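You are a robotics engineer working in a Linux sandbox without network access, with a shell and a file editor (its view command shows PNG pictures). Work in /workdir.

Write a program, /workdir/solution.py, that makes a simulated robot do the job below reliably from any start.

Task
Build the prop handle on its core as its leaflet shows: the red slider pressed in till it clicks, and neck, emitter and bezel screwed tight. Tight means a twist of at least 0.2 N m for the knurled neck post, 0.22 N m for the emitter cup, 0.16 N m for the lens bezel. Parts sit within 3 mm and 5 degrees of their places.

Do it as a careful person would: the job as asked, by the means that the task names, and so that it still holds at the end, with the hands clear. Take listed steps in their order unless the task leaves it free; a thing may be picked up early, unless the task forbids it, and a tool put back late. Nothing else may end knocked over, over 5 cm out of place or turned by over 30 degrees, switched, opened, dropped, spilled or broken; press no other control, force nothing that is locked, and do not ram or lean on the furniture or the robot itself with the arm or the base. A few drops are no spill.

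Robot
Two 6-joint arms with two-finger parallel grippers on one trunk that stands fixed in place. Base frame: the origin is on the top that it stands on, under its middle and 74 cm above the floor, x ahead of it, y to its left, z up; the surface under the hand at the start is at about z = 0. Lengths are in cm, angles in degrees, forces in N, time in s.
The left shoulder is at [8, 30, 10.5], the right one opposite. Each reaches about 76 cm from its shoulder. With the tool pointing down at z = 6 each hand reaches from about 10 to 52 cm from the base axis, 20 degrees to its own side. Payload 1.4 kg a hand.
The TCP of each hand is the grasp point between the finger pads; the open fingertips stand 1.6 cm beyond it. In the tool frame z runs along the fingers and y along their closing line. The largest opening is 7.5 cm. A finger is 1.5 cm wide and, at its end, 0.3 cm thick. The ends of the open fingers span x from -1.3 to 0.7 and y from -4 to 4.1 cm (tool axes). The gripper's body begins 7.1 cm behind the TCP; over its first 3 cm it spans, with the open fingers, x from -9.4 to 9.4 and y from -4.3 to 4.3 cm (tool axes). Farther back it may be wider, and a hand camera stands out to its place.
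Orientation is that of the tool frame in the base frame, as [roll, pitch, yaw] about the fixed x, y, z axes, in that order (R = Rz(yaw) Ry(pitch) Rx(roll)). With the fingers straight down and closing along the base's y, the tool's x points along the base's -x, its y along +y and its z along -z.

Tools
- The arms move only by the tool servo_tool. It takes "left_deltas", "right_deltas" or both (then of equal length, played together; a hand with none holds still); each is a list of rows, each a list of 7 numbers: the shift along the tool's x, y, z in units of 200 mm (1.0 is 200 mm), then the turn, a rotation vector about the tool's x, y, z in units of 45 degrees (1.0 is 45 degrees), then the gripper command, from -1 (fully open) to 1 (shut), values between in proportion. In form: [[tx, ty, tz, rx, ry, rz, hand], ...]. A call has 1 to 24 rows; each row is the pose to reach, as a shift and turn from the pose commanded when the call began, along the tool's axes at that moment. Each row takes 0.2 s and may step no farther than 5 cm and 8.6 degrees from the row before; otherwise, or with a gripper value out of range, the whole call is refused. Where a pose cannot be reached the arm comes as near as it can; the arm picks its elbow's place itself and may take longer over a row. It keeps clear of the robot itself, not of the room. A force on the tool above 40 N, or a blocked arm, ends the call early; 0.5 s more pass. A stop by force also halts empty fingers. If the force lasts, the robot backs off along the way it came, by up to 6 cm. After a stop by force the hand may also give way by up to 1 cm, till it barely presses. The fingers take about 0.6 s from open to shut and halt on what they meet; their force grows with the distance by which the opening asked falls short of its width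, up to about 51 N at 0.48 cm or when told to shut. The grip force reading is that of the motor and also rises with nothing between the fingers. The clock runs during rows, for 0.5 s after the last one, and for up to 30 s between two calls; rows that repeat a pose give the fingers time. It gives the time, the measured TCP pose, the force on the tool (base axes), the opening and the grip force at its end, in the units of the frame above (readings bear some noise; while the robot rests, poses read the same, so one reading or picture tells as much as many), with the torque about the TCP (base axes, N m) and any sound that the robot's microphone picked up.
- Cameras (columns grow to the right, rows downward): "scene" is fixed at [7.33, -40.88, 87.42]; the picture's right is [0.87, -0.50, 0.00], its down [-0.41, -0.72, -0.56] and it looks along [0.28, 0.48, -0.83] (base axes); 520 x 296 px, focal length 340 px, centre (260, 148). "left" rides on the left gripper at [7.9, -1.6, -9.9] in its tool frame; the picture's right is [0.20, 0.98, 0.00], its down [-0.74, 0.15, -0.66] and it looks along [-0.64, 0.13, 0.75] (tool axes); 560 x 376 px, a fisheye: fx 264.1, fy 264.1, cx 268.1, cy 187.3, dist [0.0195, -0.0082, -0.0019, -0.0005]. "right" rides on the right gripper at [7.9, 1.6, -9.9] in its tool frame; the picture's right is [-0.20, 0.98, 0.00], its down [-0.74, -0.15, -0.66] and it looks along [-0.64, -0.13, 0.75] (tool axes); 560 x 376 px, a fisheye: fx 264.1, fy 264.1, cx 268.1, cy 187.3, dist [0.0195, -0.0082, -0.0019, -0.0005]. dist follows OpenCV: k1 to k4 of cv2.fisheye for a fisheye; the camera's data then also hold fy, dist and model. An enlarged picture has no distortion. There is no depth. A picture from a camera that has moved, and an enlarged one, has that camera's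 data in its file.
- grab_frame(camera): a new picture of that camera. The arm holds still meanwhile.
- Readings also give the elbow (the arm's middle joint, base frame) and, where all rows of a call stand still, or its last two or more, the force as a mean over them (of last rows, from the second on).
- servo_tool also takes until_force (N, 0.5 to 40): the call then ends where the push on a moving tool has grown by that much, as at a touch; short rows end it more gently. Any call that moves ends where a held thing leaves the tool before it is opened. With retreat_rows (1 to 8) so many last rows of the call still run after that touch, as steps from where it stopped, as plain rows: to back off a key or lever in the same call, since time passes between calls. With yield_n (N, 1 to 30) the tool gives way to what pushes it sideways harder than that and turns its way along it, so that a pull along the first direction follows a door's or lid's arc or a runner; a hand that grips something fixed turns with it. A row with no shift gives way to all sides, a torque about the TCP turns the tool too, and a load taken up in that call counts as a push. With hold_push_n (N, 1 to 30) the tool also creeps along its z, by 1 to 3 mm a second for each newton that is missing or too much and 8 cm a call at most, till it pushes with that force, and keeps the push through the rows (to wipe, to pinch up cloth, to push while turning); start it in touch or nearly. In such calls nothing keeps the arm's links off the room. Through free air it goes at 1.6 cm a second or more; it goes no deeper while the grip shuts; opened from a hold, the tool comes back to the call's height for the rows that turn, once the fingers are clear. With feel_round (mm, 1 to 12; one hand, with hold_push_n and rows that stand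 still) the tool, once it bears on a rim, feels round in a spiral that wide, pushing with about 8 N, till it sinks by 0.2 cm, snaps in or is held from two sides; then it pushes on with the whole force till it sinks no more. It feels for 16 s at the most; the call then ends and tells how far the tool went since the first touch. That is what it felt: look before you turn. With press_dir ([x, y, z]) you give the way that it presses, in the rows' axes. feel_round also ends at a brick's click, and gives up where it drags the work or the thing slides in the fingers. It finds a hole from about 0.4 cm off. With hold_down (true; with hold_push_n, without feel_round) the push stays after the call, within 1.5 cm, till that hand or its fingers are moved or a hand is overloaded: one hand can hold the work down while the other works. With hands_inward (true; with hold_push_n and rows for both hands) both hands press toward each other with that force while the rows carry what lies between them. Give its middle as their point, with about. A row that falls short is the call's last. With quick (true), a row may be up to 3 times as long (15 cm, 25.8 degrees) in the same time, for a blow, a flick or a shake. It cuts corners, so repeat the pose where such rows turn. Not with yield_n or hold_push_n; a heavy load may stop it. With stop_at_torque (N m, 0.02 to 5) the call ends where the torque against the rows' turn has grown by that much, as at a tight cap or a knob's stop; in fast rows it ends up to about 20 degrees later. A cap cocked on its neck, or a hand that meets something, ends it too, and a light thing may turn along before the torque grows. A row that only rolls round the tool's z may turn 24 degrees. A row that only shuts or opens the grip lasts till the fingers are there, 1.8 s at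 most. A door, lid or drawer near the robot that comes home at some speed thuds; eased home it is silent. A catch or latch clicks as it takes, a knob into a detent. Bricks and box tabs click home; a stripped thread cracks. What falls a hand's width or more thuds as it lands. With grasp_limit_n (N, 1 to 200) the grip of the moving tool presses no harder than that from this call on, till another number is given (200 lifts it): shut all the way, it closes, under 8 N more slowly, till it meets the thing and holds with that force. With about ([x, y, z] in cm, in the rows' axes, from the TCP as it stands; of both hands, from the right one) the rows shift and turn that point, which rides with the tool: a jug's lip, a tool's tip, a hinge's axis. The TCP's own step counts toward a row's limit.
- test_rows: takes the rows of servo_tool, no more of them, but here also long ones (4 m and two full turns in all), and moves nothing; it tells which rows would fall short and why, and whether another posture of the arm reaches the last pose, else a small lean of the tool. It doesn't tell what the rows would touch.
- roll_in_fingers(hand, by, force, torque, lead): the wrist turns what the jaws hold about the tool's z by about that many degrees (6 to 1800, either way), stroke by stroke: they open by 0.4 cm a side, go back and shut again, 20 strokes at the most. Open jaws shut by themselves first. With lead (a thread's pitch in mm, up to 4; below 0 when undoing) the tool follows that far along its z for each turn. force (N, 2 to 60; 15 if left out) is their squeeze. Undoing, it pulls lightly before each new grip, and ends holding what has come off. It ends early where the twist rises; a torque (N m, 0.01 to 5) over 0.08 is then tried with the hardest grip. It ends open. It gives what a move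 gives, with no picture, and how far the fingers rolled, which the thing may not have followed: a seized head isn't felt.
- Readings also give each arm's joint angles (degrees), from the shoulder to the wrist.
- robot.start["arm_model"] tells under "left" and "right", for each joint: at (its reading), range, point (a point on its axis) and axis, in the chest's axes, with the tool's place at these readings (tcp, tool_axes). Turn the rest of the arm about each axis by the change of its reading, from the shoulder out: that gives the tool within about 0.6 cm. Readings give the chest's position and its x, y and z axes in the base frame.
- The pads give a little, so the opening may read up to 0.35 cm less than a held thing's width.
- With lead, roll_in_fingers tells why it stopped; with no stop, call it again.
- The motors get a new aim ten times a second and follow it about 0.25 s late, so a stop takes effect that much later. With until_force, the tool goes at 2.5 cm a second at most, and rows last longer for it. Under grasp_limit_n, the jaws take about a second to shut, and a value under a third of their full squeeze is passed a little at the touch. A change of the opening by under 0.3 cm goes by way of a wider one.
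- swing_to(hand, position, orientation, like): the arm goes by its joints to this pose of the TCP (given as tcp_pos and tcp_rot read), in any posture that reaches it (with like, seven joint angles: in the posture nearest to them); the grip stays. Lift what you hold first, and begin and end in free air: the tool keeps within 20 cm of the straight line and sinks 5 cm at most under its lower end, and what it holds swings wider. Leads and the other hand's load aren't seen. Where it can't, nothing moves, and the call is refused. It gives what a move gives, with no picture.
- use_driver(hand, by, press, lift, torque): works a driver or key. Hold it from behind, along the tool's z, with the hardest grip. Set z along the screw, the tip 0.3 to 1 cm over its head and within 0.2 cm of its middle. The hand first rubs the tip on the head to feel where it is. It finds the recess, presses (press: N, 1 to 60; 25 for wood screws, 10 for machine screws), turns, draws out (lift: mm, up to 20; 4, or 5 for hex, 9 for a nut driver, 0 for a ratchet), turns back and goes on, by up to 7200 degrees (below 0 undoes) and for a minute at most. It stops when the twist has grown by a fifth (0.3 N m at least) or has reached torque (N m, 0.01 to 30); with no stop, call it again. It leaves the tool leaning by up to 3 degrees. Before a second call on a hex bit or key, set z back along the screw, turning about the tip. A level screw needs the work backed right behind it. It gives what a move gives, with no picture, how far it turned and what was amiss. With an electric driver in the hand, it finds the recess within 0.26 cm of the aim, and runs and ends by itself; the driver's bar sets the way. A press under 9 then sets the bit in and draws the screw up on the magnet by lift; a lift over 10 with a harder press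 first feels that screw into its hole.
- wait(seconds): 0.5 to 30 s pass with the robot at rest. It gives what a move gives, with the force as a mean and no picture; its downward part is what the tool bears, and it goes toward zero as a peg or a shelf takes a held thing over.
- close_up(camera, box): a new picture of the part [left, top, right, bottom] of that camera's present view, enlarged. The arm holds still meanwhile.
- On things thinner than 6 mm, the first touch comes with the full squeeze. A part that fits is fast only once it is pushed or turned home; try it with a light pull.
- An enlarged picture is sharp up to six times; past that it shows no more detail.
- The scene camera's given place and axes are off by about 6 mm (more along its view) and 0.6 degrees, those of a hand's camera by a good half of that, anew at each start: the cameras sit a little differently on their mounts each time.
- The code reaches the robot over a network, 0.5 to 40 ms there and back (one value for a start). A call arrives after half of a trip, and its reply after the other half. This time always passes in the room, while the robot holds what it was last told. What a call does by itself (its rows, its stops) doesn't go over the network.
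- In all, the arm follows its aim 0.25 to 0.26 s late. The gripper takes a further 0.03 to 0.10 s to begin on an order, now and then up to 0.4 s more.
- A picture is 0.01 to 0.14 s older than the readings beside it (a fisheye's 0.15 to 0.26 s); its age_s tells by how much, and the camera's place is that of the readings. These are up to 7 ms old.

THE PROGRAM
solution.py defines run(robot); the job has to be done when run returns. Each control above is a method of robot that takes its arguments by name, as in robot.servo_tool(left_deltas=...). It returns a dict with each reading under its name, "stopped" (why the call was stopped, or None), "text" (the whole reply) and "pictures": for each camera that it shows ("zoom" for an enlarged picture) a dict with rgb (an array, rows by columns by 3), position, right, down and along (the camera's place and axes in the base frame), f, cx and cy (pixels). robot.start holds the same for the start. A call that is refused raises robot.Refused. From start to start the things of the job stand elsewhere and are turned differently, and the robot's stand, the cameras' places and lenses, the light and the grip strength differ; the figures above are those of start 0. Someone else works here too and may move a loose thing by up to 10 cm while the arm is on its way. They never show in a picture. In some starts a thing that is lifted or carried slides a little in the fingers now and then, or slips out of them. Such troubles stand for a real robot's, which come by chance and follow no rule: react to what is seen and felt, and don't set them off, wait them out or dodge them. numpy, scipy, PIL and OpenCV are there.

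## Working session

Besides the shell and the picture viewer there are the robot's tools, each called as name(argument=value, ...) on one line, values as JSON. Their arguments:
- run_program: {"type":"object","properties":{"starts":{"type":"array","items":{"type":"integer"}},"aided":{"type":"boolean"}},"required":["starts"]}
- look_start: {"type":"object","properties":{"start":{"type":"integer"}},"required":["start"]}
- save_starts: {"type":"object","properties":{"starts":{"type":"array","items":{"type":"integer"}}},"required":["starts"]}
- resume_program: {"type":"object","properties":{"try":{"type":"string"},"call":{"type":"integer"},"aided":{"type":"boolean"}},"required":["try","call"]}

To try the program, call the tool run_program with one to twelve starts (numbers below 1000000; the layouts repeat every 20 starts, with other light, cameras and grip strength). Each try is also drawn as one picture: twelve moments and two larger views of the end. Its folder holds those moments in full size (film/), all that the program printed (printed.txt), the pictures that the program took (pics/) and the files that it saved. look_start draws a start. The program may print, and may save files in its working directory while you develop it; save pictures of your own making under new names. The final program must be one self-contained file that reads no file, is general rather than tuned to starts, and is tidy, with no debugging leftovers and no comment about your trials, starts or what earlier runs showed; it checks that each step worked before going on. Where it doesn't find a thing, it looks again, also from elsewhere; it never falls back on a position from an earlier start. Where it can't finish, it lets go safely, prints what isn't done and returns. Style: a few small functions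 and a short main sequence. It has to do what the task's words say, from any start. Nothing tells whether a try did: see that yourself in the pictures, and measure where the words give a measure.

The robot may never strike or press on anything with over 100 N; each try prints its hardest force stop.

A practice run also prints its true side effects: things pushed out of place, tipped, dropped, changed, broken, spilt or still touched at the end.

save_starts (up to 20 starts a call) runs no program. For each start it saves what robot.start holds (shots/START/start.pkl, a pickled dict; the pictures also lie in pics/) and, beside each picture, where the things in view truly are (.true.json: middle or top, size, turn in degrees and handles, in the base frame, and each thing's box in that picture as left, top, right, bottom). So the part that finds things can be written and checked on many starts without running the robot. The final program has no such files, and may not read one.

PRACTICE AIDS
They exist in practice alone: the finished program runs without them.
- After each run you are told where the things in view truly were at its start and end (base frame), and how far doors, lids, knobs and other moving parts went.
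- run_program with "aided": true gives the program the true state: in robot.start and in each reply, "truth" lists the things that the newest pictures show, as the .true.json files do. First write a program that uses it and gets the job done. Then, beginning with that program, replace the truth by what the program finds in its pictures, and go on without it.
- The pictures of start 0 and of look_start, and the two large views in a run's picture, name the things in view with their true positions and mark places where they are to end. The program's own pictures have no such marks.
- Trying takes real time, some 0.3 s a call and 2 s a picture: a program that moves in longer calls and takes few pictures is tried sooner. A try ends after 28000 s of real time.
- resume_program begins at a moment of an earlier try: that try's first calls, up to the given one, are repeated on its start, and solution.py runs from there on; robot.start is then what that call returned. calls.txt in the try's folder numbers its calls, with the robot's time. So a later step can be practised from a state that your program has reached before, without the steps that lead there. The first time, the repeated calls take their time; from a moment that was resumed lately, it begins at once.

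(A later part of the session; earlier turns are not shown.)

```bash
cd /workdir && ls && ls src bak runs | head -80 && wc -l src/*.py && du -sh runs && nproc
```

```text
__pycache__
bak
exp
pics
runs
shots
solution.py
src
start0
tools
v
bak:
src10

runs:
003_start0
004_start0
005_start0
006_start0
007_start0
008_start0
008_start4
009_start0
009_start4
009_start5
010_start0
010_start10
010_start11
010_start4
010_start5
010_start7
011_start0
012_start0
013_start0
014_start0
014_start4
014_start5
015_start0
015_start27
016_start0
016_start13
016_start2
017_start0
017_start13
017_start2
018_start0
019_start0
019_start13
019_start2
019_start3
020_start13
021_start0
021_start13
021_start2
022_start13
023_start2
024_start20
024_start21
024_start22
024_start23
024_start25
024_start26
024_start28
024_start29
024_start31
024_start32
024_start33
024_start34
026_start22
026_start23
026_start29
026_start33
027_start20
027_start22
027_start33
028_start20
028_start21
028_start23
028_start24
028_start25
028_start26
028_start27
028_start28
028_start30
028_start31
028_start32
028_start35
029_start20
030_start28
031_start44
031_start46
  233 src/a_geom.py
  194 src/b_vision.py
  284 src/c_arm.py
  301 src/d_kit.py
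  202 src/e_plan.py
  513 src/f_job.py
 1727 total
882M	runs
2
```

```bash
cd /workdir && cat src/e_plan.py src/f_job.py
```

```text
# ---------------------------------------------------------------- planning moves

PAD = 1.1  # a part is gripped so far beyond the TCP
STEP = 7.2  # five such turns lead from one flat of a part to the next


def gripping(name, heading, lean, skew=0, low=False):
    """The hand's pose in the frame of a part that it grips."""
    middle, height = ACROSS[name][0] if name in ACROSS and heading % 180 == 90 else 0, LOW_GRIPS[name] if low else GRIPS[name][0]
    return backed(pose((middle, 0, height), rot(2, heading) @ rot(0, skew) @ leaning(0, lean)), PAD)


def squared(load, grasp):
    """A part in the hand as the closing fingers leave it: midway between them, and with its axis along their faces."""
    pad, axis = apply(load.T @ grasp, PAD * UP), load.T[:3, 2]
    return load.at(twist(np.r_[0, -pad[1], 0, np.cross(axis, unit(axis * [1, 0, 1]))], pad) @ load.T)


def above(T, distance):
    """A pose of the hand from which it comes down on to T, square to its closing line."""
    return pose(distance * unit(UP - T[2, 1] * T[:3, 1])) @ T


def backed(T, distance):
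    return T @ pose(-distance * UP)


def is_across(name, grasp):
    return name in ACROSS and abs(grasp[0, 1]) > .995


def width_of(name, grasp):
    """How wide a part is between the fingers."""
    return (ACROSS if is_across(name, grasp) else GRIPS)[name][1]


def bearing(arm, p):
    """The heading from the arm's shoulder to a point."""
    return np.degrees(np.arctan2(p[1] - SHOULDER[1] * arm.side, p[0] - SHOULDER[0]))


def fits(arm, poses, gap, obstacles, margin=.15, room=4):
    return all(arm.room(T) > room for T in poses) and all(arm.clearance(T, gap, obstacles, limit=margin) >= margin for T in poses)


def slack(whim):
    """How much wider than a part the fingers open for it: less at every third try, in case it lies close to something."""
    return 1. if whim % 3 == 2 else 1.6


def clear_of_lug(arm, name, grasp):
    """Whether the fingers keep off the lug or loop at a part's side, unless they grip across that."""
    if name not in ('belt ring', 'housing') or is_across(name, grasp):
        return True
    lug, width = Body('lug', [Hull(corners_of(name, 1))], np.eye(4)), width_of(name, grasp)
    return all(lug.clearance(arm.hand(raised(grasp, .15), width + wider), 1.) >= margin for wider, margin in ((0, .05), (1.6, .35)))


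def reaches(arm, kit, part, grasp, wider):
    """Whether the open fingers can come down round a part with this grasp, and close on it alone."""
    G, width, others = above(part.T @ grasp, .15), width_of(part.name, grasp), kit.obstacles(part)
    return (clear_of_lug(arm, part.name, grasp) and fits(arm, [G, above(G, 2), above(G, 4)], width + wider, others, .1, 2.5)
            and fits(arm, [G], width, others, -.1, 2.5))


def grasps(arms, kit, part, leans, skews, best_slant, whim, low=False):
    """Arms and grasps with which a part can be taken as it lies: the handiest first, give or take whim."""
    options, random = [], np.random.default_rng(whim)
    for heading, lean, skew in product(range(-180, 180, 90 if part.name == 'slider' else 9), leans, skews):
        G = part.T @ gripping(part.name, heading, lean, skew, low)
        tips = apply(G, list(product((-.66, .66), np.array([-.5, .5]) * (width_of(part.name, inv(part.T) @ G) + 2.2), [1.6])))
        floors = [part.p[2] + .1 if kit.on_core(part) else kit.floor(tip, .2) for tip in tips]
        lift, slant = max(0, *(floors - tips[:, 2])), angle(G[:3, 2], -UP)
        if lift < .7 and abs(G[2, 1]) < .4 and slant < 62:
            cost = 3 * abs(slant - best_slant) + 100 * (lift + abs(G[2, 1])) + 5 * abs(skew) + 25 * (heading % 36 != 18) + 15 * (heading % 2)
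            for arm in arms:
                folded = max(0, -30 - inverse(G, arm.side)[1])
                effort = abs(wrapped(heading_of(G) - bearing(arm, part.p))) - 3 * arm.side * part.p[1] + 4 * folded
                options.append((cost + effort + 40 * whim * random.random(), arm, inv(part.T) @ above(G, lift)))
    options.sort(key=lambda option: option[0])
    return ((arm, grasp) for _, arm, grasp in options if reaches(arm, kit, part, grasp, slack(whim)))


def takings(taker, giver, load):
    """An arm and its grasps with which it can take the other arm's load: those that keep the hands well apart first."""
    held, options = inv(load.T), []
    hand = Spheres(np.concatenate([giver.hand(held, width_of(load.name, held) + wider) for wider in (0, 1.2)]))
    for heading, lean in product(range(-180, 180, 90) if load.name == 'slider' else range(-162, 180, 36), range(25, 60, 5)):
        grasp = gripping(load.name, heading, lean)
        apart = min(hand.clearance(taker.hand(backed(grasp, back), width_of(load.name, grasp) + wider), 1.)
                    for back, wider in ((0, 0), (0, 1.6), (2, 1.6), (5, 1.6)))
        if apart > .45 and clear_of_lug(taker, load.name, grasp):
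            options.append((abs(lean - 40) - 40 * apart, grasp))
    return [(taker, grasp) for _, grasp in sorted(options, key=lambda option: option[0])]


@lru_cache(None)
def offerings(side, count=400000):
    """Random poses in front of the robot at which an arm can hold something out."""
    random, T = np.random.default_rng(0), np.tile(np.eye(4), (count, 1, 1))
    T[:, :3, :3] = Rotation.from_quat(random.normal(size=(count, 4))).as_matrix()
    T[:, :3, 3] = random.uniform((15, -30, 8), (55, 30, 28), (count, 3))
    return T[leeway(inverse(T, side)) > 12]


def meeting(taker, grasp, giver, load, kit, whim):
    """The giver's pose at which an arm can take its load with a grasp: easy for both arms and clear of all else; or None."""
    Gs = offerings(giver.side)
    Hs = Gs @ load.T @ grasp
    room = np.minimum(leeway(inverse(Gs, giver.side)), leeway(inverse(Hs, taker.side)))
    strain = .3 * Gs[:, 2, 3] + 12 * np.maximum(Gs[:, 2, 2], Hs[:, 2, 2]) - .3 * room.clip(0, 25)
    strain += whim * np.random.default_rng(whim).random(len(Gs))
    for i in sorted(np.flatnonzero(room > 12), key=strain.__getitem__)[:150]:
        if fits(taker, [backed(Hs[i], 6), Hs[i]], OPEN, kit.obstacles(), 2, 8) and giver.clearance(Gs[i], OPEN, kit.obstacles(), load) >= 2:
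            ours, theirs = taker.spheres(Hs[i], OPEN), giver.spheres(Gs[i], OPEN)
            apart = min(Spheres(ours[:13]).clearance(theirs, 3), Spheres(theirs[:13]).clearance(ours, 3))
            if apart >= 3 and fits(giver, [backed(Gs[i], 6)], OPEN, kit.obstacles(), 2, 8):
                return Gs[i]
    return None


def seats_for(arm, kit, name, grasp, seat, entry):
    """The widest range of turns of a seat, clockwise and a STEP apart, to which an arm can bring a part with this grasp."""
    def works(turn, heights):
        way = [raised(seat @ pose(R=rot(2, turn)), dz) @ grasp for dz in heights]
        return fits(arm, way, width_of(name, grasp) + 1, kit.obstacles(), .05, 5)

    natural, entering = bearing(arm, seat[:3, 3]) - heading_of(seat @ grasp), (entry + 2.5, entry, max(entry - 1.5, 0))
    turns = [0] if name in CLOCKED else natural - STEP * np.arange(-10, 11)
    good = np.array([turn for turn in turns if works(turn, (0, THREAD) if name in SCREWED else entering)])
    good = max(np.split(good, np.flatnonzero(np.diff(good) < -1.5 * STEP) + 1), key=len)
    return [seat @ pose(R=rot(2, turn)) for turn in good] if len(good) and works(good[len(good) // 2], entering) else []


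def plans(options, kit, name, seat, entry):
    """Those of some arms and grasps that can bring a part to its seat, with the seats that they reach."""
    hopeless = set()
    for arm, grasp in options:
        kind = arm.name, *np.round(grasp[0 if name in CLOCKED else 2, :3], 3)
        seats = [] if kind in hopeless else seats_for(arm, kit, name, grasp, seat, entry)
        if len(seats) > (10 if name in SCREWED else 0 if name in CLOCKED else 3):
            yield arm, grasp, seats
        else:
            hopeless.add(kind)


def placings(arm, kit, load, places, whim, anyhow=False):
    """A held part as an arm can put it down at some places: upright; if anyhow will do, also lying or aslant."""
    options, grasp, random, done = [], inv(load.T), np.random.default_rng(whim), set()
    for i, place in enumerate(places):
        strain = abs(np.hypot(place[0] - SHOULDER[0], place[1] - SHOULDER[1] * arm.side) - 35)
        for turn, lean in product(range(-90, 91, 30), range(-45, 46, 15)) if strain < 11 else ():
            R = leaning(bearing(arm, place) + turn, lean) @ load.T[:3, :3]
            tilt, cost = angle(R[:, 2], UP), .2 * abs(turn) + strain + 5 * whim * random.random()
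            if tilt < (50 if load.name in TWO_SIDED else 25) and load.name != 'slider':
                options.append((cost + tilt, i, R))
            elif anyhow:
                options.append((cost + 200 + abs(tilt - 90), i, R))
    for _, i, R in sorted(options, key=lambda option: option[0]):
        part = None if i in done else resting(load.name, R, places[i])
        if part and fits(arm, [raised(part.T, dz) @ grasp for dz in (.5, 4)], width_of(load.name, grasp) + 1.2, kit.obstacles(), .1):
            done.add(i)
            yield part


def upright(part, kit):
    """How a part that is put down a little aslant will come to stand."""
    return part.at(pose((*part.middle[:2], kit.ground(part.middle)), rot(2, heading_of(part.T))))


def hands_at(arm, corners, spacing=1.5):
    """The hand's poses on the way through some sets of joint angles."""
    poses = []
    for a, b in zip(corners, corners[1:]):
        n = int(np.abs(b - a) @ [.8, .8, .7, .4, .3, .15] / spacing / 1.3) + 1
        poses += [arm.model.tool(q, 0) for q in np.linspace(a, b, n + 1)[1:]]
    return poses


def route(arm, goal, obstacles, load=None):
    """A way by the joints to a pose that keeps clear of the obstacles: the shortest of some random ones."""
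    ends, gap, random = (arm.target, goal), max(arm.gap, arm.opening), np.random.default_rng(0)
    first, last = (arm.model.aim(T, 0) for T in ends)
    spare = [arm.clearance(T, gap, obstacles, load) - .1 for T in ends]

    def clear(T):
        need = min(1.5, *(s + .25 * np.linalg.norm((T - end)[:3, 3]) for s, end in zip(spare, ends)))
        return arm.clearance(T, gap, obstacles, load, need) >= need

    def detour(size):
        shares = np.sort(random.uniform(0, 1, random.integers(1, 3)))
        offset = size * (random.normal(size=6) * [1, .7, .7, 1, 1, .5] + [0, -1, -.3, .5, 0, 0])
        return [first, *(np.clip(first + s * (last - first) + offset, *(LIMITS + [[6], [-6]])) for s in shares), last]

    ways = [[first, last]] + [detour(size) for size in np.linspace(3, 28, 400)]
    for way in sorted(ways, key=lambda way: np.linalg.norm(np.diff(way, axis=0) * [1, 1, 1, .5, .4, .2], axis=1).sum()):
        poses = hands_at(arm, way)
        if all(clear(T) for start in (2, 0, 1, 3) for T in poses[start::4]):
            return hands_at(arm, way, 3.)
    raise Trouble(f'the {arm.name} arm finds no free way')


# ---------------------------------------------------------------- the work

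# Where a hand stands to look over the table: x, y to its own side, z and heading.
LOOKOUTS = [(20, 16, 15, -30), (26, 26, 15, 0), (24, 20, 15, -85), (26, 36, 14, 55), (38, 24, 14, -60), (26, 20, 13, -125),
            (24, 40, 12, 100)]


class Workshop:
    """The two arms at the kit."""

    def __init__(self, robot):
        self.robot, self.kit = robot, Kit((33, 3))
        self.arms = [Arm(robot, 'left'), Arm(robot, 'right')]
        self.worker = self.arms[0]  # the arm that has last gone for a part
        self.seat, self.entry = np.eye(4), 0.  # where the present part belongs, and how far above that it enters
        self.mishaps, self.lifted, self.caught = 0, False, False  # caught: its thread or latch has taken it

    def other(self, arm):
        return self.arms[arm is self.arms[0]]

    def around(self, arm):
        """All that an arm has to keep clear of; the other arm comes last."""
        other = self.other(arm)
        return self.kit.obstacles() + [Spheres(other.spheres(other.T, other.gap, other.load) + [0, 0, 0, 2])]

    def entered(self, foot):
        """Whether the present part, with its foot at this place, has begun to go on."""
        offset = foot - self.seat[:3, 3]
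        return np.hypot(*offset[:2]) < 1 and (self.caught or offset[2] < self.entry - .3)

    def hands(self):
        return [finger for arm in self.arms for finger in arm.fingers()]

    def travel(self, arm, goal, rest=3):
        arm.watching = None
        reply = arm.follow(route(arm, goal, self.around(arm), arm.load), rest=rest)
        if reply['stopped']:
            raise Trouble(f'the {arm.name} arm was stopped on its way: {reply["stopped"]}')

    def room_for(self, arm, T, work, enough):
        """How far an arm at a pose keeps from the other arm at some poses (work), if that is not enough."""
        return min(Spheres(self.other(arm).spheres(W, OPEN)).clearance(arm.spheres(T, OPEN), enough) for W in work)

    def park(self, arm, work=()):
        """Takes an arm back to its side, away from the other arm and its next poses."""
        rests = [pose((x, y * arm.side, 17), leaning(heading * arm.side, 30)) for x, y, heading in ((26, 32, 0), (24, 42, 35))]
        work = [self.other(arm).T, *work]
        self.travel(arm, max(rests, key=lambda T: self.room_for(arm, T, work, 6 + 3 * self.mishaps)), rest=0)

    def make_way(self, arm, work):
        """Parks the other arm, if it is near these poses of an arm."""
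        other, enough = self.other(arm), 3.5 + 3 * self.mishaps
        if self.room_for(other, other.T, work, enough) < enough:
            self.park(other, work)

    # ------------------------------------------------------------ finding

    def find_kit(self):
        """Finds the kit in a hand camera's view: the best of some fits that begin at several places in front of the robot."""
        for x, y, heading in ((22, 26, -25), (26, 30, -50), (24, 28, 0)):
            for arm in self.arms:
                self.travel(arm, pose((x, y * arm.side, 15), leaning(heading * arm.side, 0)))
                view, (J, _) = arm.look(), arm.model.camera_errors(arm.q, arm.play)
                C, guesses = J @ arm.model.C @ J.T + spread([3, 2.5, 0], 0), [(32, y) for y in range(-9, 22, 6)]
                trials = [(Fit([view], Kit(guess).landmarks(), view.eye, C, arm.fingers()), guess) for guess in guesses]
                fit, guess = max(trials, key=lambda trial: trial[0].score)
                if fit.score > .45:
                    return Kit(guess + (fit.x[:3] @ fit.motion[:3, :3])[:2])
        raise Trouble('the kit is not to be seen')

    def calibrate(self, arm):
        """Looks at the kit from several sides, to learn how the arm differs from its readings."""
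        self.travel(arm, pose((30, 28 * arm.side, 15), leaning(0, 30)))
        arm.find_fingers()
        good = 0
        for x, y, z, heading, lean in [(4, 22, 12, 0, 0), (2, 19, 11, -45, 15), (-5, 24, 10, 10, 35), (-5, 26, 17, -20, 20),
< truncated lines 279-430 >
...          taker.follow([backed(part.T @ grasp, 3.5)], step=1.5, rest=3)
        self.close_on(taker, part, grasp, backed)
        if not taker.holds():
            self.draw_back(taker, opening, backed(part.T @ grasp, 6))
            raise Trouble(f'the {taker.name} hand has not got hold of the {part.name}')
        self.worker, taker.load = taker, squared(taker.load, grasp)
        self.draw_back(giver, giver.gap + 1.2, backed(giver.T, 6))

    def pass_on(self, part):
        """Takes a part that has fallen over and hands it to the other arm. Gives that arm's plan, or None."""
        for giver, low in islice(grasps(self.arms, self.kit, part, range(-180, 180, 5), [0], 15, self.mishaps, low=True), 30):
            load = part.at(inv(low))
            for taker, grasp, seats in islice(plans(takings(self.other(giver), giver, load), self.kit, part.name, self.seat, self.entry), 6):
                G = meeting(taker, grasp, giver, load, self.kit, self.mishaps)
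                if G is not None:
                    self.pick(giver, part, low)
                    self.hand_over(giver, G, taker, grasp)
                    return taker, grasp, seats
        return None

    def rearrange(self, part):
        """Stands a part on a handier place."""
        places, skews = self.kit.free_places(), [0] if part.name in CLOCKED else [0, -12, 12]
        for arm, grasp in grasps(self.arms, self.kit, part, range(-180, 180, 5), skews, 0, self.mishaps):
            if any(placings(arm, self.kit, part.at(inv(grasp)), places, 0, anyhow=self.mishaps > 2)):
                self.pick(arm, part, grasp)
                return self.set_down(arm)
        self.kit.parts.remove(part)

    # ------------------------------------------------------------ leading a part to its seat

    def plan(self, part):
        """An arm and a grasp that take a part as it lies and bring it to its seat, and the seats that they reach; or None."""
        options = grasps(self.arms, self.kit, part, range(25, 65, 5), [0], 55 if self.kit.on_core(part) else 40, self.mishaps)
        return next(plans(options, self.kit, part.name, self.seat, self.entry), None)

    def watch(self, arm, point, work):
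        """Brings an arm to where its camera sees a point from the side of the other hand's poses (work)."""
        best = heading_of(work[0]) - 85 * arm.side
        if arm.watching is not None and abs(arm.watching[0] - best) < 25 and np.linalg.norm(arm.watching[1] - point) < 3:
            if self.room_for(arm, arm.T, work, 3.5) >= 3.5:
                return
        for heading in sorted(range(-120, 121, 10), key=lambda h: abs(h - best) + .3 * abs(h - bearing(arm, point))):
            for distance, height, lean in ((11, 9, 48), (14, 10, 50), (7, 8, 50), (13, -6, 63), (9, -4, 63)):
                T = pose(point + rot(2, heading) @ (-distance, 0, height), leaning(heading, lean))
                if fits(arm, [T], OPEN, self.kit.obstacles(), 1.) and self.room_for(arm, T, work, 4) >= 4:
                    arm.opening = OPEN
                    self.travel(arm, T)
                    arm.watching = heading, point
                    return
        raise Trouble(f'the {arm.name} arm finds no place to watch from')

    def bring(self, name):
        """Takes a part and holds it over the stack. Gives the arm, and the seats to which it can turn the part."""
        part = next((part for part in self.kit.parts if part.name == name), None)
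        if part is None:
            raise Trouble(f'the {name} is not to be seen')
        entered = self.entered(part.p)
        way = self.plan(part) or part.tilt > 50 and part.name in LOW_GRIPS and self.pass_on(part)
        if not way:
            if not entered:
                self.rearrange(part)
            raise Trouble(f'no grasp fits the {name} as it lay')
        (arm, grasp, seats), height = way, part.p[2] - self.seat[2, 3] if entered else self.entry
        start = raised(seats[len(seats) // 2], height)
        work = [raised(start, dz) @ grasp for dz in (0, 4, -min(9, height))]
        self.make_way(arm, work + [arm.T] * bool(arm.load))
        if not arm.load:
            self.pick(arm, part, grasp)
        if not self.entered(part.p):
            self.travel(arm, raised(start, 2.5) @ inv(arm.load.T), rest=0)
        self.watch(self.other(arm), start[:3, 3], work)
        return arm, seats

    def measure(self, arm, point, doubt):
        """Sees from both hands how the held part lies to the stack, and corrects its pose in the hand."""
        held, axes, blockers = arm.held, np.kron(np.eye(2), arm.T[:3, :3]), self.hands()
        x, C = np.zeros(6), axes @ spread(np.array([1, .4, 1]) * doubt, np.array([3, 10, 3]) * doubt) @ axes.T
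        if held.name != 'slider' and not is_across(held.name, inv(arm.load.T)):
            C[5, 5] += np.radians(10 * doubt) ** 2
        origin, seen = apply(arm.T, PAD * UP), 0
        for eye in (arm, self.other(arm)):
            view, moved = eye.look(point, 3.4), held.at(twist(x, origin) @ held.T)
            anchor = eye.register(view, self.kit.stack, blockers + [moved], enough=.3, doubt=.1)
            sight = unit(point - view.eye)
            depth, nod = np.r_[.25 * sight, 0, 0, 0], np.r_[0, 0, 0, np.radians(2) * unit(np.cross(sight, UP))]
            noise = spread(.02, .5) + np.outer(depth, depth) + np.outer(nod, nod)
            fit = Fit([view], [moved], origin, C + noise, blockers + self.kit.stack)
            if anchor and fit.score > .3:
                x, C = fit.update(x, C, np.eye(6), noise)
                seen += 1
        arm.load = held.at(inv(arm.T) @ twist(x, origin) @ held.T)
        return seen

    def align(self, arm, goal, doubt=.3):
        """Holds the part at a goal near the stack, as both cameras see it."""
        sightings = 0
        for _ in range(5):
            arm.rest()
            self.check_grip(arm)
            before = arm.held.T
            seen = self.measure(arm, before[:3, 3] + .3 * UP, doubt)
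            change, doubt = twist_between(before, arm.held.T), .15 if seen == 2 else .5
            arm.settle(goal @ inv(arm.load.T))
            sightings += seen
            if seen == 2 and np.linalg.norm(change[:3]) < .15 and np.degrees(np.linalg.norm(change[3:])) < 2:
                return
        if sightings < 2:
            raise Trouble(f'the {arm.load.name} is not to be seen in the hand')

    def height(self, arm, seat):
        return arm.held.p[2] - seat[2, 3]

    def lead_down(self, arm, seat, depth, slack):
        """Lowers the held part to depth cm over its seat. Where it meets something, it is aligned anew."""
        entry, depth = min(self.entry, self.height(arm, seat)), min(depth, self.height(arm, seat))
        for attempt in range(7):
            aim = pose(rot(2, 90 * attempt) @ (.12 * (attempt > 1), 0, 0)) @ seat
            if attempt or not self.entered(arm.held.p):
                arm.follow([raised(seat, entry + .6) @ inv(arm.load.T)], step=.8, rest=1)
                self.align(arm, raised(aim, entry + .3))
            for dz, step in ((max(entry - 1.6, depth), .2), (depth, .5)):
                if arm.follow([raised(aim, dz) @ inv(arm.load.T)], step=step, until_force=5 + attempt, free=False)['stopped'] or dz == depth:
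                    break
            self.check_grip(arm)
            if self.height(arm, seat) < depth + slack:
                return
            entry = min(entry, self.height(arm, seat))
        raise Trouble(f'the {arm.load.name} does not go on')

    def eyes(self, arm, point):
        """The arms as they stand, and then as they see a point from elsewhere."""
        yield from (arm, self.other(arm))
        for eye in (arm, self.other(arm)):
            try:
                eye.watching = None
                self.watch(eye, point, [self.other(eye).T])
                yield eye
            except Trouble:
                continue

    def check_seat(self, arm, done=True, expected=True):
        """Makes sure that the topmost part sits as it should. If not, it is struck off the stack and waits where it is seen."""
        *rest, part = self.kit.stack
        sightings = []
        for eye in self.eyes(arm, part.middle):
            view = eye.look(part.middle, 4.5)
            eye.register(view, rest + [self.kit.holder], self.hands() + [part], enough=.3, doubt=.1)
            guesses = [part.at(part.T @ pose(R=rot(2, turn))) for turn in range(0, 360, 3 if part.name in DRAG else 360)]
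            seen, fit = max((refit(view, guess, [.06, .06, .15], [.5, .5, 4], self.hands() + rest) for guess in guesses),
                            key=evidence)
            turn = wrapped(heading_of(seen.T) - heading_of(part.T)) * (part.name in DRAG)
            likely = expected or part.name in COLOURS and coloured(view, seen, self.hands() + rest)
            score = fit.score - .2 * (not likely) - (fit.x[2] < -.25)
            if score > .35 and done and fit.x[2] < .25 and abs(turn) < 3:
                part.T = part.T @ pose(R=rot(2, turn))
                return
            sightings.append((score, seen))
        self.kit.stack.pop()
        score, seen = max(sightings, key=lambda sighting: sighting[0])
        if score > .4:
            self.kit.parts.insert(0, seen)
        raise Trouble(f'the {part.name} does not sit on the stack as it should')

    def leave(self, arm, seat):
        """Leaves the held part at its seat."""
        self.kit.stack.append(arm.load.at(seat))
        self.let_go(arm)
        self.check_seat(arm)

    # ------------------------------------------------------------ the three ways to mount a part

    def slip_on(self, arm, seats):
        """Lowers a part on to the stack, as far as the hand can go."""
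        seat, lowest = seats[len(seats) // 2], min(self.entry, self.height(arm, seats[0]))
        while lowest > .05 and fits(arm, [raised(seat, max(lowest - .2, .05)) @ inv(arm.load.T)], arm.gap + .3, self.kit.obstacles(), .1):
            lowest = max(lowest - .2, .05)
        self.lead_down(arm, seat, lowest, .3)
        self.leave(arm, seat)

    def press_in(self, arm, seats):
        """Leads a part into its slot and presses it till it clicks."""
        self.lead_down(arm, seats[0], .1, .9)
        for force in (1.5, 3, 4.5, 6):
            if not arm.clicked:
                arm.press(raised(seats[0], .1) @ inv(arm.load.T), force)
        arm.press(seats[0] @ inv(arm.load.T), 0)
        if not arm.clicked:
            raise Trouble(f'the {arm.load.name} has not clicked')
        self.caught = True
        self.leave(arm, seats[0])

    def screw_on(self, arm, seats):
        """Screws a part on, stroke by stroke, till it is tight."""
        seats = seats[len(seats) // 2 - 5:][:11]
        self.lead_down(arm, seats[5], THREAD - .1, .3)
        (pitch, tight, _), grasp, height = SCREWED[arm.load.name], inv(arm.load.T), self.height(arm, seats[0])
        self.make_way(arm, [T @ grasp for T in seats[::2]])
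        self.caught, opening, stroke, drag = True, arm.gap + 1, seats[5:], []
        for _ in range(50):
            heights = height - .1 - pitch * np.arange(len(stroke)) * STEP / 360
            if arm.follow([raised(T, dz) @ grasp for T, dz in zip(stroke, heights)][1:], turn=8, free=False, stop_at_torque=tight)['stopped']:
                if self.tighten(arm, seats, grasp, opening, np.median(drag or 0) + 1.6 * tight):
                    return self.leave(arm, seats[0])
            drag.append(arm.moment[2])
            height, stroke = max(heights[-1] + .1, 0), seats
            self.regrip(arm, [raised(T, height) @ grasp for T in seats], opening)
        raise Trouble(f'the {arm.load.name} does not get tight')

    def regrip(self, arm, stroke, opening):
        """Opens the fingers, goes back to the beginning of a stroke and grips again."""
        arm.grip(opening)
        arm.follow([T for T in stroke[:0:-1] if wrapped(heading_of(T) - heading_of(arm.T)) > 3] + stroke[:1], turn=8, rest=1)
        arm.grip(0)
        self.check_grip(arm)

    def tighten(self, arm, seats, grasp, opening, torque):
        """Turns on in small steps till the twist, read at rest, has come to torque."""
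        self.regrip(arm, [T @ grasp for T in seats], opening)
        turn, twists = 0, [0.]
        while np.mean(twists[-2:]) <= torque and turn < STEP * (len(seats) - 2):
            turn += SCREWED[arm.load.name][2]
            arm.follow([seats[0] @ pose(R=rot(2, -turn)) @ grasp], free=False, rest=3)
            twists.append(arm.moment[2])
        arm.follow([arm.T], free=False)
        return np.mean(twists[-2:]) > torque

    # ------------------------------------------------------------ mishaps

    def empty_hand(self):
        """Lets a part go that is on the stack or lost, and puts any other down."""
        arm = self.worker
        if arm.load:
            arm.rest()
            if arm.gap < .3 or self.entered(arm.held.p):
                self.let_go(arm)
            else:
                arm.follow([raised(arm.T, 2)], step=1)
                self.set_down(arm)

    def recover(self, name):
        """Empties the hand and finds the part again. Tells whether it has slid down to its seat by itself."""
        self.empty_hand()
        near, simple = apply(self.worker.T, PAD * UP), name not in (*SCREWED, 'slider')
        if self.lifted and name in self.kit.missing() and np.linalg.norm((near - self.seat[:3, 3])[:2]) < 6:
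            self.kit.stack.append(Body(name, SHAPES[name], raised(self.seat, THREAD * (name in SCREWED))))
            try:
                self.check_seat(self.worker, done=simple, expected=False)
                return True
            except Trouble:
                pass
        self.search(near)
        return False

    def mount(self, name, height):
        """Mounts the next part, with its foot at this height. After a mishap it clears up and tries again."""
        (self.seat, self.entry), self.lifted, self.caught = self.kit.seat(name, height), False, False
        for arm in self.arms:
            arm.barred.clear()
        work = self.press_in if name == 'slider' else self.screw_on if name in SCREWED else self.slip_on
        for self.mishaps in range(14):
            try:
                if not (self.mishaps and self.recover(name)):
                    work(*self.bring(name))
                return
            except Trouble as trouble:
                print(f'Mishap: {trouble}.')
        self.empty_hand()
        raise Trouble(f'the {name} could not be mounted')


def run(robot):
    shop, to_do = Workshop(robot), list(LEAFLET)
    try:
        shop.survey()
        while to_do:
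            shop.mount(*to_do[0])
            to_do.pop(0)
        print('The handle is built.')
    except Trouble as trouble:
        print(f'Stopped: {trouble}. Not mounted: {", ".join(name for name, _ in to_do)}.')
    for arm in shop.arms:
        try:
            shop.park(arm)
        except Trouble as trouble:
            print(f'Not parked: {trouble}.')
```

```bash
cd /workdir && cp -r src bak/src11 && sed -n 72,235p src/f_job.py
```

```text
        """Looks at the kit from several sides, to learn how the arm differs from its readings."""
        self.travel(arm, pose((30, 28 * arm.side, 15), leaning(0, 30)))
        arm.find_fingers()
        good = 0
        for x, y, z, heading, lean in [(4, 22, 12, 0, 0), (2, 19, 11, -45, 15), (-5, 24, 10, 10, 35), (-5, 26, 17, -20, 20),
                                       (0, 15, 21, -45, 40), (-2, 25, 11, -60, 35), (-8, 16, 14, 0, 25), (4, 30, 14, -40, 25)]:
            T = pose(self.kit.board.p + (x, y * arm.side, z), leaning(heading * arm.side, lean))
            if good < 6 and fits(arm, [T], OPEN, self.around(arm), 1.):
                self.travel(arm, T)
                good += arm.register(arm.look(), self.kit.landmarks(), self.hands()) is not None
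        self.kit.bases[arm.side].T[:2, 3] = apply(arm.model.stand(arm.model.x), self.kit.bases[arm.side].p)[:2]
        self.park(arm)
        if good < 3:
            raise Trouble(f'the {arm.name} camera does not find the kit')

    def survey(self):
        """Finds the kit, calibrates both arms on it, and finds the parts that lie loose."""
        self.kit = self.find_kit()
        for arm in self.arms:
            self.calibrate(arm)
        self.search()

    def lookouts(self, near):
        """Arms and their poses from which the table is seen: at first over a point, if one is given, and round it."""
        shift, close = np.random.default_rng(self.mishaps).normal(size=4) * min(self.mishaps, 2), []
        posts = [(arm, pose((x, y * arm.side, z) + shift[:3] * [1.5, 1.5, 0], leaning(heading * arm.side + 8 * shift[3], 0)))
                 for x, y, z, heading in LOOKOUTS for arm in self.arms[::-1]]
        if near is None:
            return posts
        for turn, arm in product((0, 50, -50), (self.worker, self.other(self.worker))):
            heading = bearing(arm, near) + turn + 8 * shift[3]
            close.append((arm, pose(near * [1, 1, 0] + rot(2, heading) @ (-5, 0, 14), leaning(heading, 5))))
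        return close + sorted(posts, key=lambda post: np.linalg.norm(post[1][:3, 3] - near))

    def search(self, near=None):
        """Looks over the table from one place after another, till no part is missing."""
        for arm, T in self.lookouts(near):
            if self.kit.missing() and fits(arm, [T], OPEN, self.kit.obstacles(), 1., 2):
                try:
                    self.make_way(arm, [T])
                    arm.opening = OPEN
                    self.travel(arm, T)
                except Trouble:
                    continue
                self.spot(arm)

    def spot(self, arm):
        """Takes a close look at all that has the colour of a missing part, and notes the parts that it finds."""
        view, blockers = arm.look(), arm.fingers() + self.around(arm)[-1:]
        arm.register(view, self.kit.landmarks(), blockers)
        for name, spot in strangers(view, self.kit, blockers, sorted(self.kit.missing())):
            part = name in self.kit.missing() and recognise(arm.look(spot, 5), name, spot, self.kit, blockers)
            if part:
                part.loose = True
                self.kit.parts.insert(0, part)

    def sight(self, arm, part):
        """Looks whether a waiting part is where it was taken to be, and corrects its pose."""
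        arm.register(arm.look(), self.kit.landmarks(), self.hands())
        if self.entered(part.p):
            return
        view = arm.look(part.middle, 4.5)
        if part.loose:
            seen = recognise(view, part.name, part.middle, self.kit, self.hands(), part)
        else:
            others = [other for other in self.kit.landmarks() if other is not part] + self.kit.fittings[:3] + [self.kit.board]
            seen, fit = refit(view, part, [.4, .4, .08], [.7, .7, 3], self.hands() + others)
            seen = self.kit.levelled(seen, view.eye) if fit.score > .35 else None
        if seen is None:
            if part.loose or self.mishaps:
                self.kit.parts.remove(part)
            raise Trouble(f'the {part.name} is not where it was')
        change, part.T = twist_between(part.T, seen.T, part.middle), seen.T
        if np.linalg.norm(change[:3]) > 1.2 or np.degrees(np.linalg.norm(change[3:])) > 10:
            raise Trouble(f'the {part.name} lies otherwise than it seemed')

    # ------------------------------------------------------------ picking up and putting down

    def close_on(self, arm, part, grasp, way):
        """Leads the open fingers round a part, from above or behind (way), and shuts them unless they meet something."""
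        G = part.T @ grasp
        arm.follow([way(G, 1.2)], step=1.5, rest=1)
        if not arm.follow([G], step=.4, until_force=8)['stopped'] or np.linalg.norm((arm.T - G)[:3, 3]) < .3:
            arm.settle(G, .12)
            arm.grip(0, grasp_limit_n=200)
        arm.load = part.at(inv(arm.T) @ part.T)

    def draw_back(self, arm, opening, T):
        arm.load = None
        arm.grip(opening)
        arm.follow([T], step=1.5)

    def pick(self, arm, part, grasp):
        """Takes a waiting part and lifts it clear, unless it has entered: the core might come out of its holder with it."""
        self.worker, opening = arm, width_of(part.name, grasp) + slack(self.mishaps)
        self.make_way(arm, [above(part.T @ grasp, distance) for distance in (0, 6)])
        try:
            arm.opening = opening
            self.travel(arm, above(part.T @ grasp, 4))
        except Trouble:
            arm.barred += [arm.model.aim(part.T @ grasp, 0)] * part.loose
            raise
        self.sight(arm, part)
        self.close_on(arm, part, grasp, above)
        free = not self.entered(part.p)
        if arm.holds() and free:
            arm.load = squared(arm.load, grasp)
            arm.follow([raised(arm.T, 1.8)], step=.6, free=False)
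        if not arm.holds():
            self.draw_back(arm, opening, above(part.T @ grasp, 4))
            if self.mishaps % 2:
                self.kit.parts.remove(part)
            raise Trouble(f'the fingers have not got hold of the {part.name}')
        self.kit.parts.remove(part)
        self.lifted, self.caught = True, self.caught and not free
        if free:
            arm.follow([raised(arm.target, 4)], step=2)
            self.check_grip(arm)

    def check_grip(self, arm):
        if not arm.holds():
            raise Trouble(f'the {arm.load.name} has slipped from the fingers')

    def let_go(self, arm):
        """Opens the fingers and draws the hand back."""
        arm.load = None
        arm.grip(arm.gap + 1.2)
        here = arm.T
        away = [pose(rot(2, heading_of(here)) @ (-4.5, 0, dz)) @ here for dz in (2.5, 1, 4, 0)]
        arm.follow([max(away, key=lambda T: min(arm.clearance(T, arm.gap, self.around(arm), limit=1.), arm.room(T) / 4))], step=1.5, rest=3)

    def set_down(self, arm):
        """Puts the held part on a free place. It may topple there, so it counts as missing."""
        ways = list(placings(arm, self.kit, arm.load, self.kit.free_places(), self.mishaps, anyhow=True))
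        if not ways:
            raise Trouble(f'there is no place to put the {arm.load.name} down')
        G = next((part for part in ways[:30] if part.tilt < 50 and self.plan(upright(part, self.kit))), ways[0]).T @ inv(arm.load.T)
        self.make_way(arm, [G, raised(G, 6)])
        self.travel(arm, raised(G, 4), rest=0)
        arm.follow([raised(G, 1.2)], step=1.5, rest=1)
        arm.follow([raised(G, .1)], step=.3, until_force=4)
        self.draw_back(arm, arm.gap + 1.2, raised(G, 4))

    def hand_over(self, giver, G, taker, grasp):
        """Holds the part out at a pose, where the other arm looks at it twice and takes it."""
        self.make_way(giver, [G])
        self.travel(giver, G)
        part, opening = giver.held, width_of(giver.load.name, grasp) + 1.6
        taker.opening = opening
        self.travel(taker, backed(part.T @ grasp, 6))
        for doubt in (.6, .2):
            giver.rest()
            self.check_grip(giver)
            part, fit = refit(taker.look(part.middle, 4.5), part, doubt, 10 * doubt, self.hands())
            if fit.score < .35:
                raise Trouble(f'the {part.name} is not to be seen in the hand')
            taker.follow([backed(part.T @ grasp, 3.5)], step=1.5, rest=3)
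        self.close_on(taker, part, grasp, backed)
        if not taker.holds():
            self.draw_back(taker, opening, backed(part.T @ grasp, 6))
            raise Trouble(f'the {taker.name} hand has not got hold of the {part.name}')
        self.worker, taker.load = taker, squared(taker.load, grasp)
        self.draw_back(giver, giver.gap + 1.2, backed(giver.T, 6))
```

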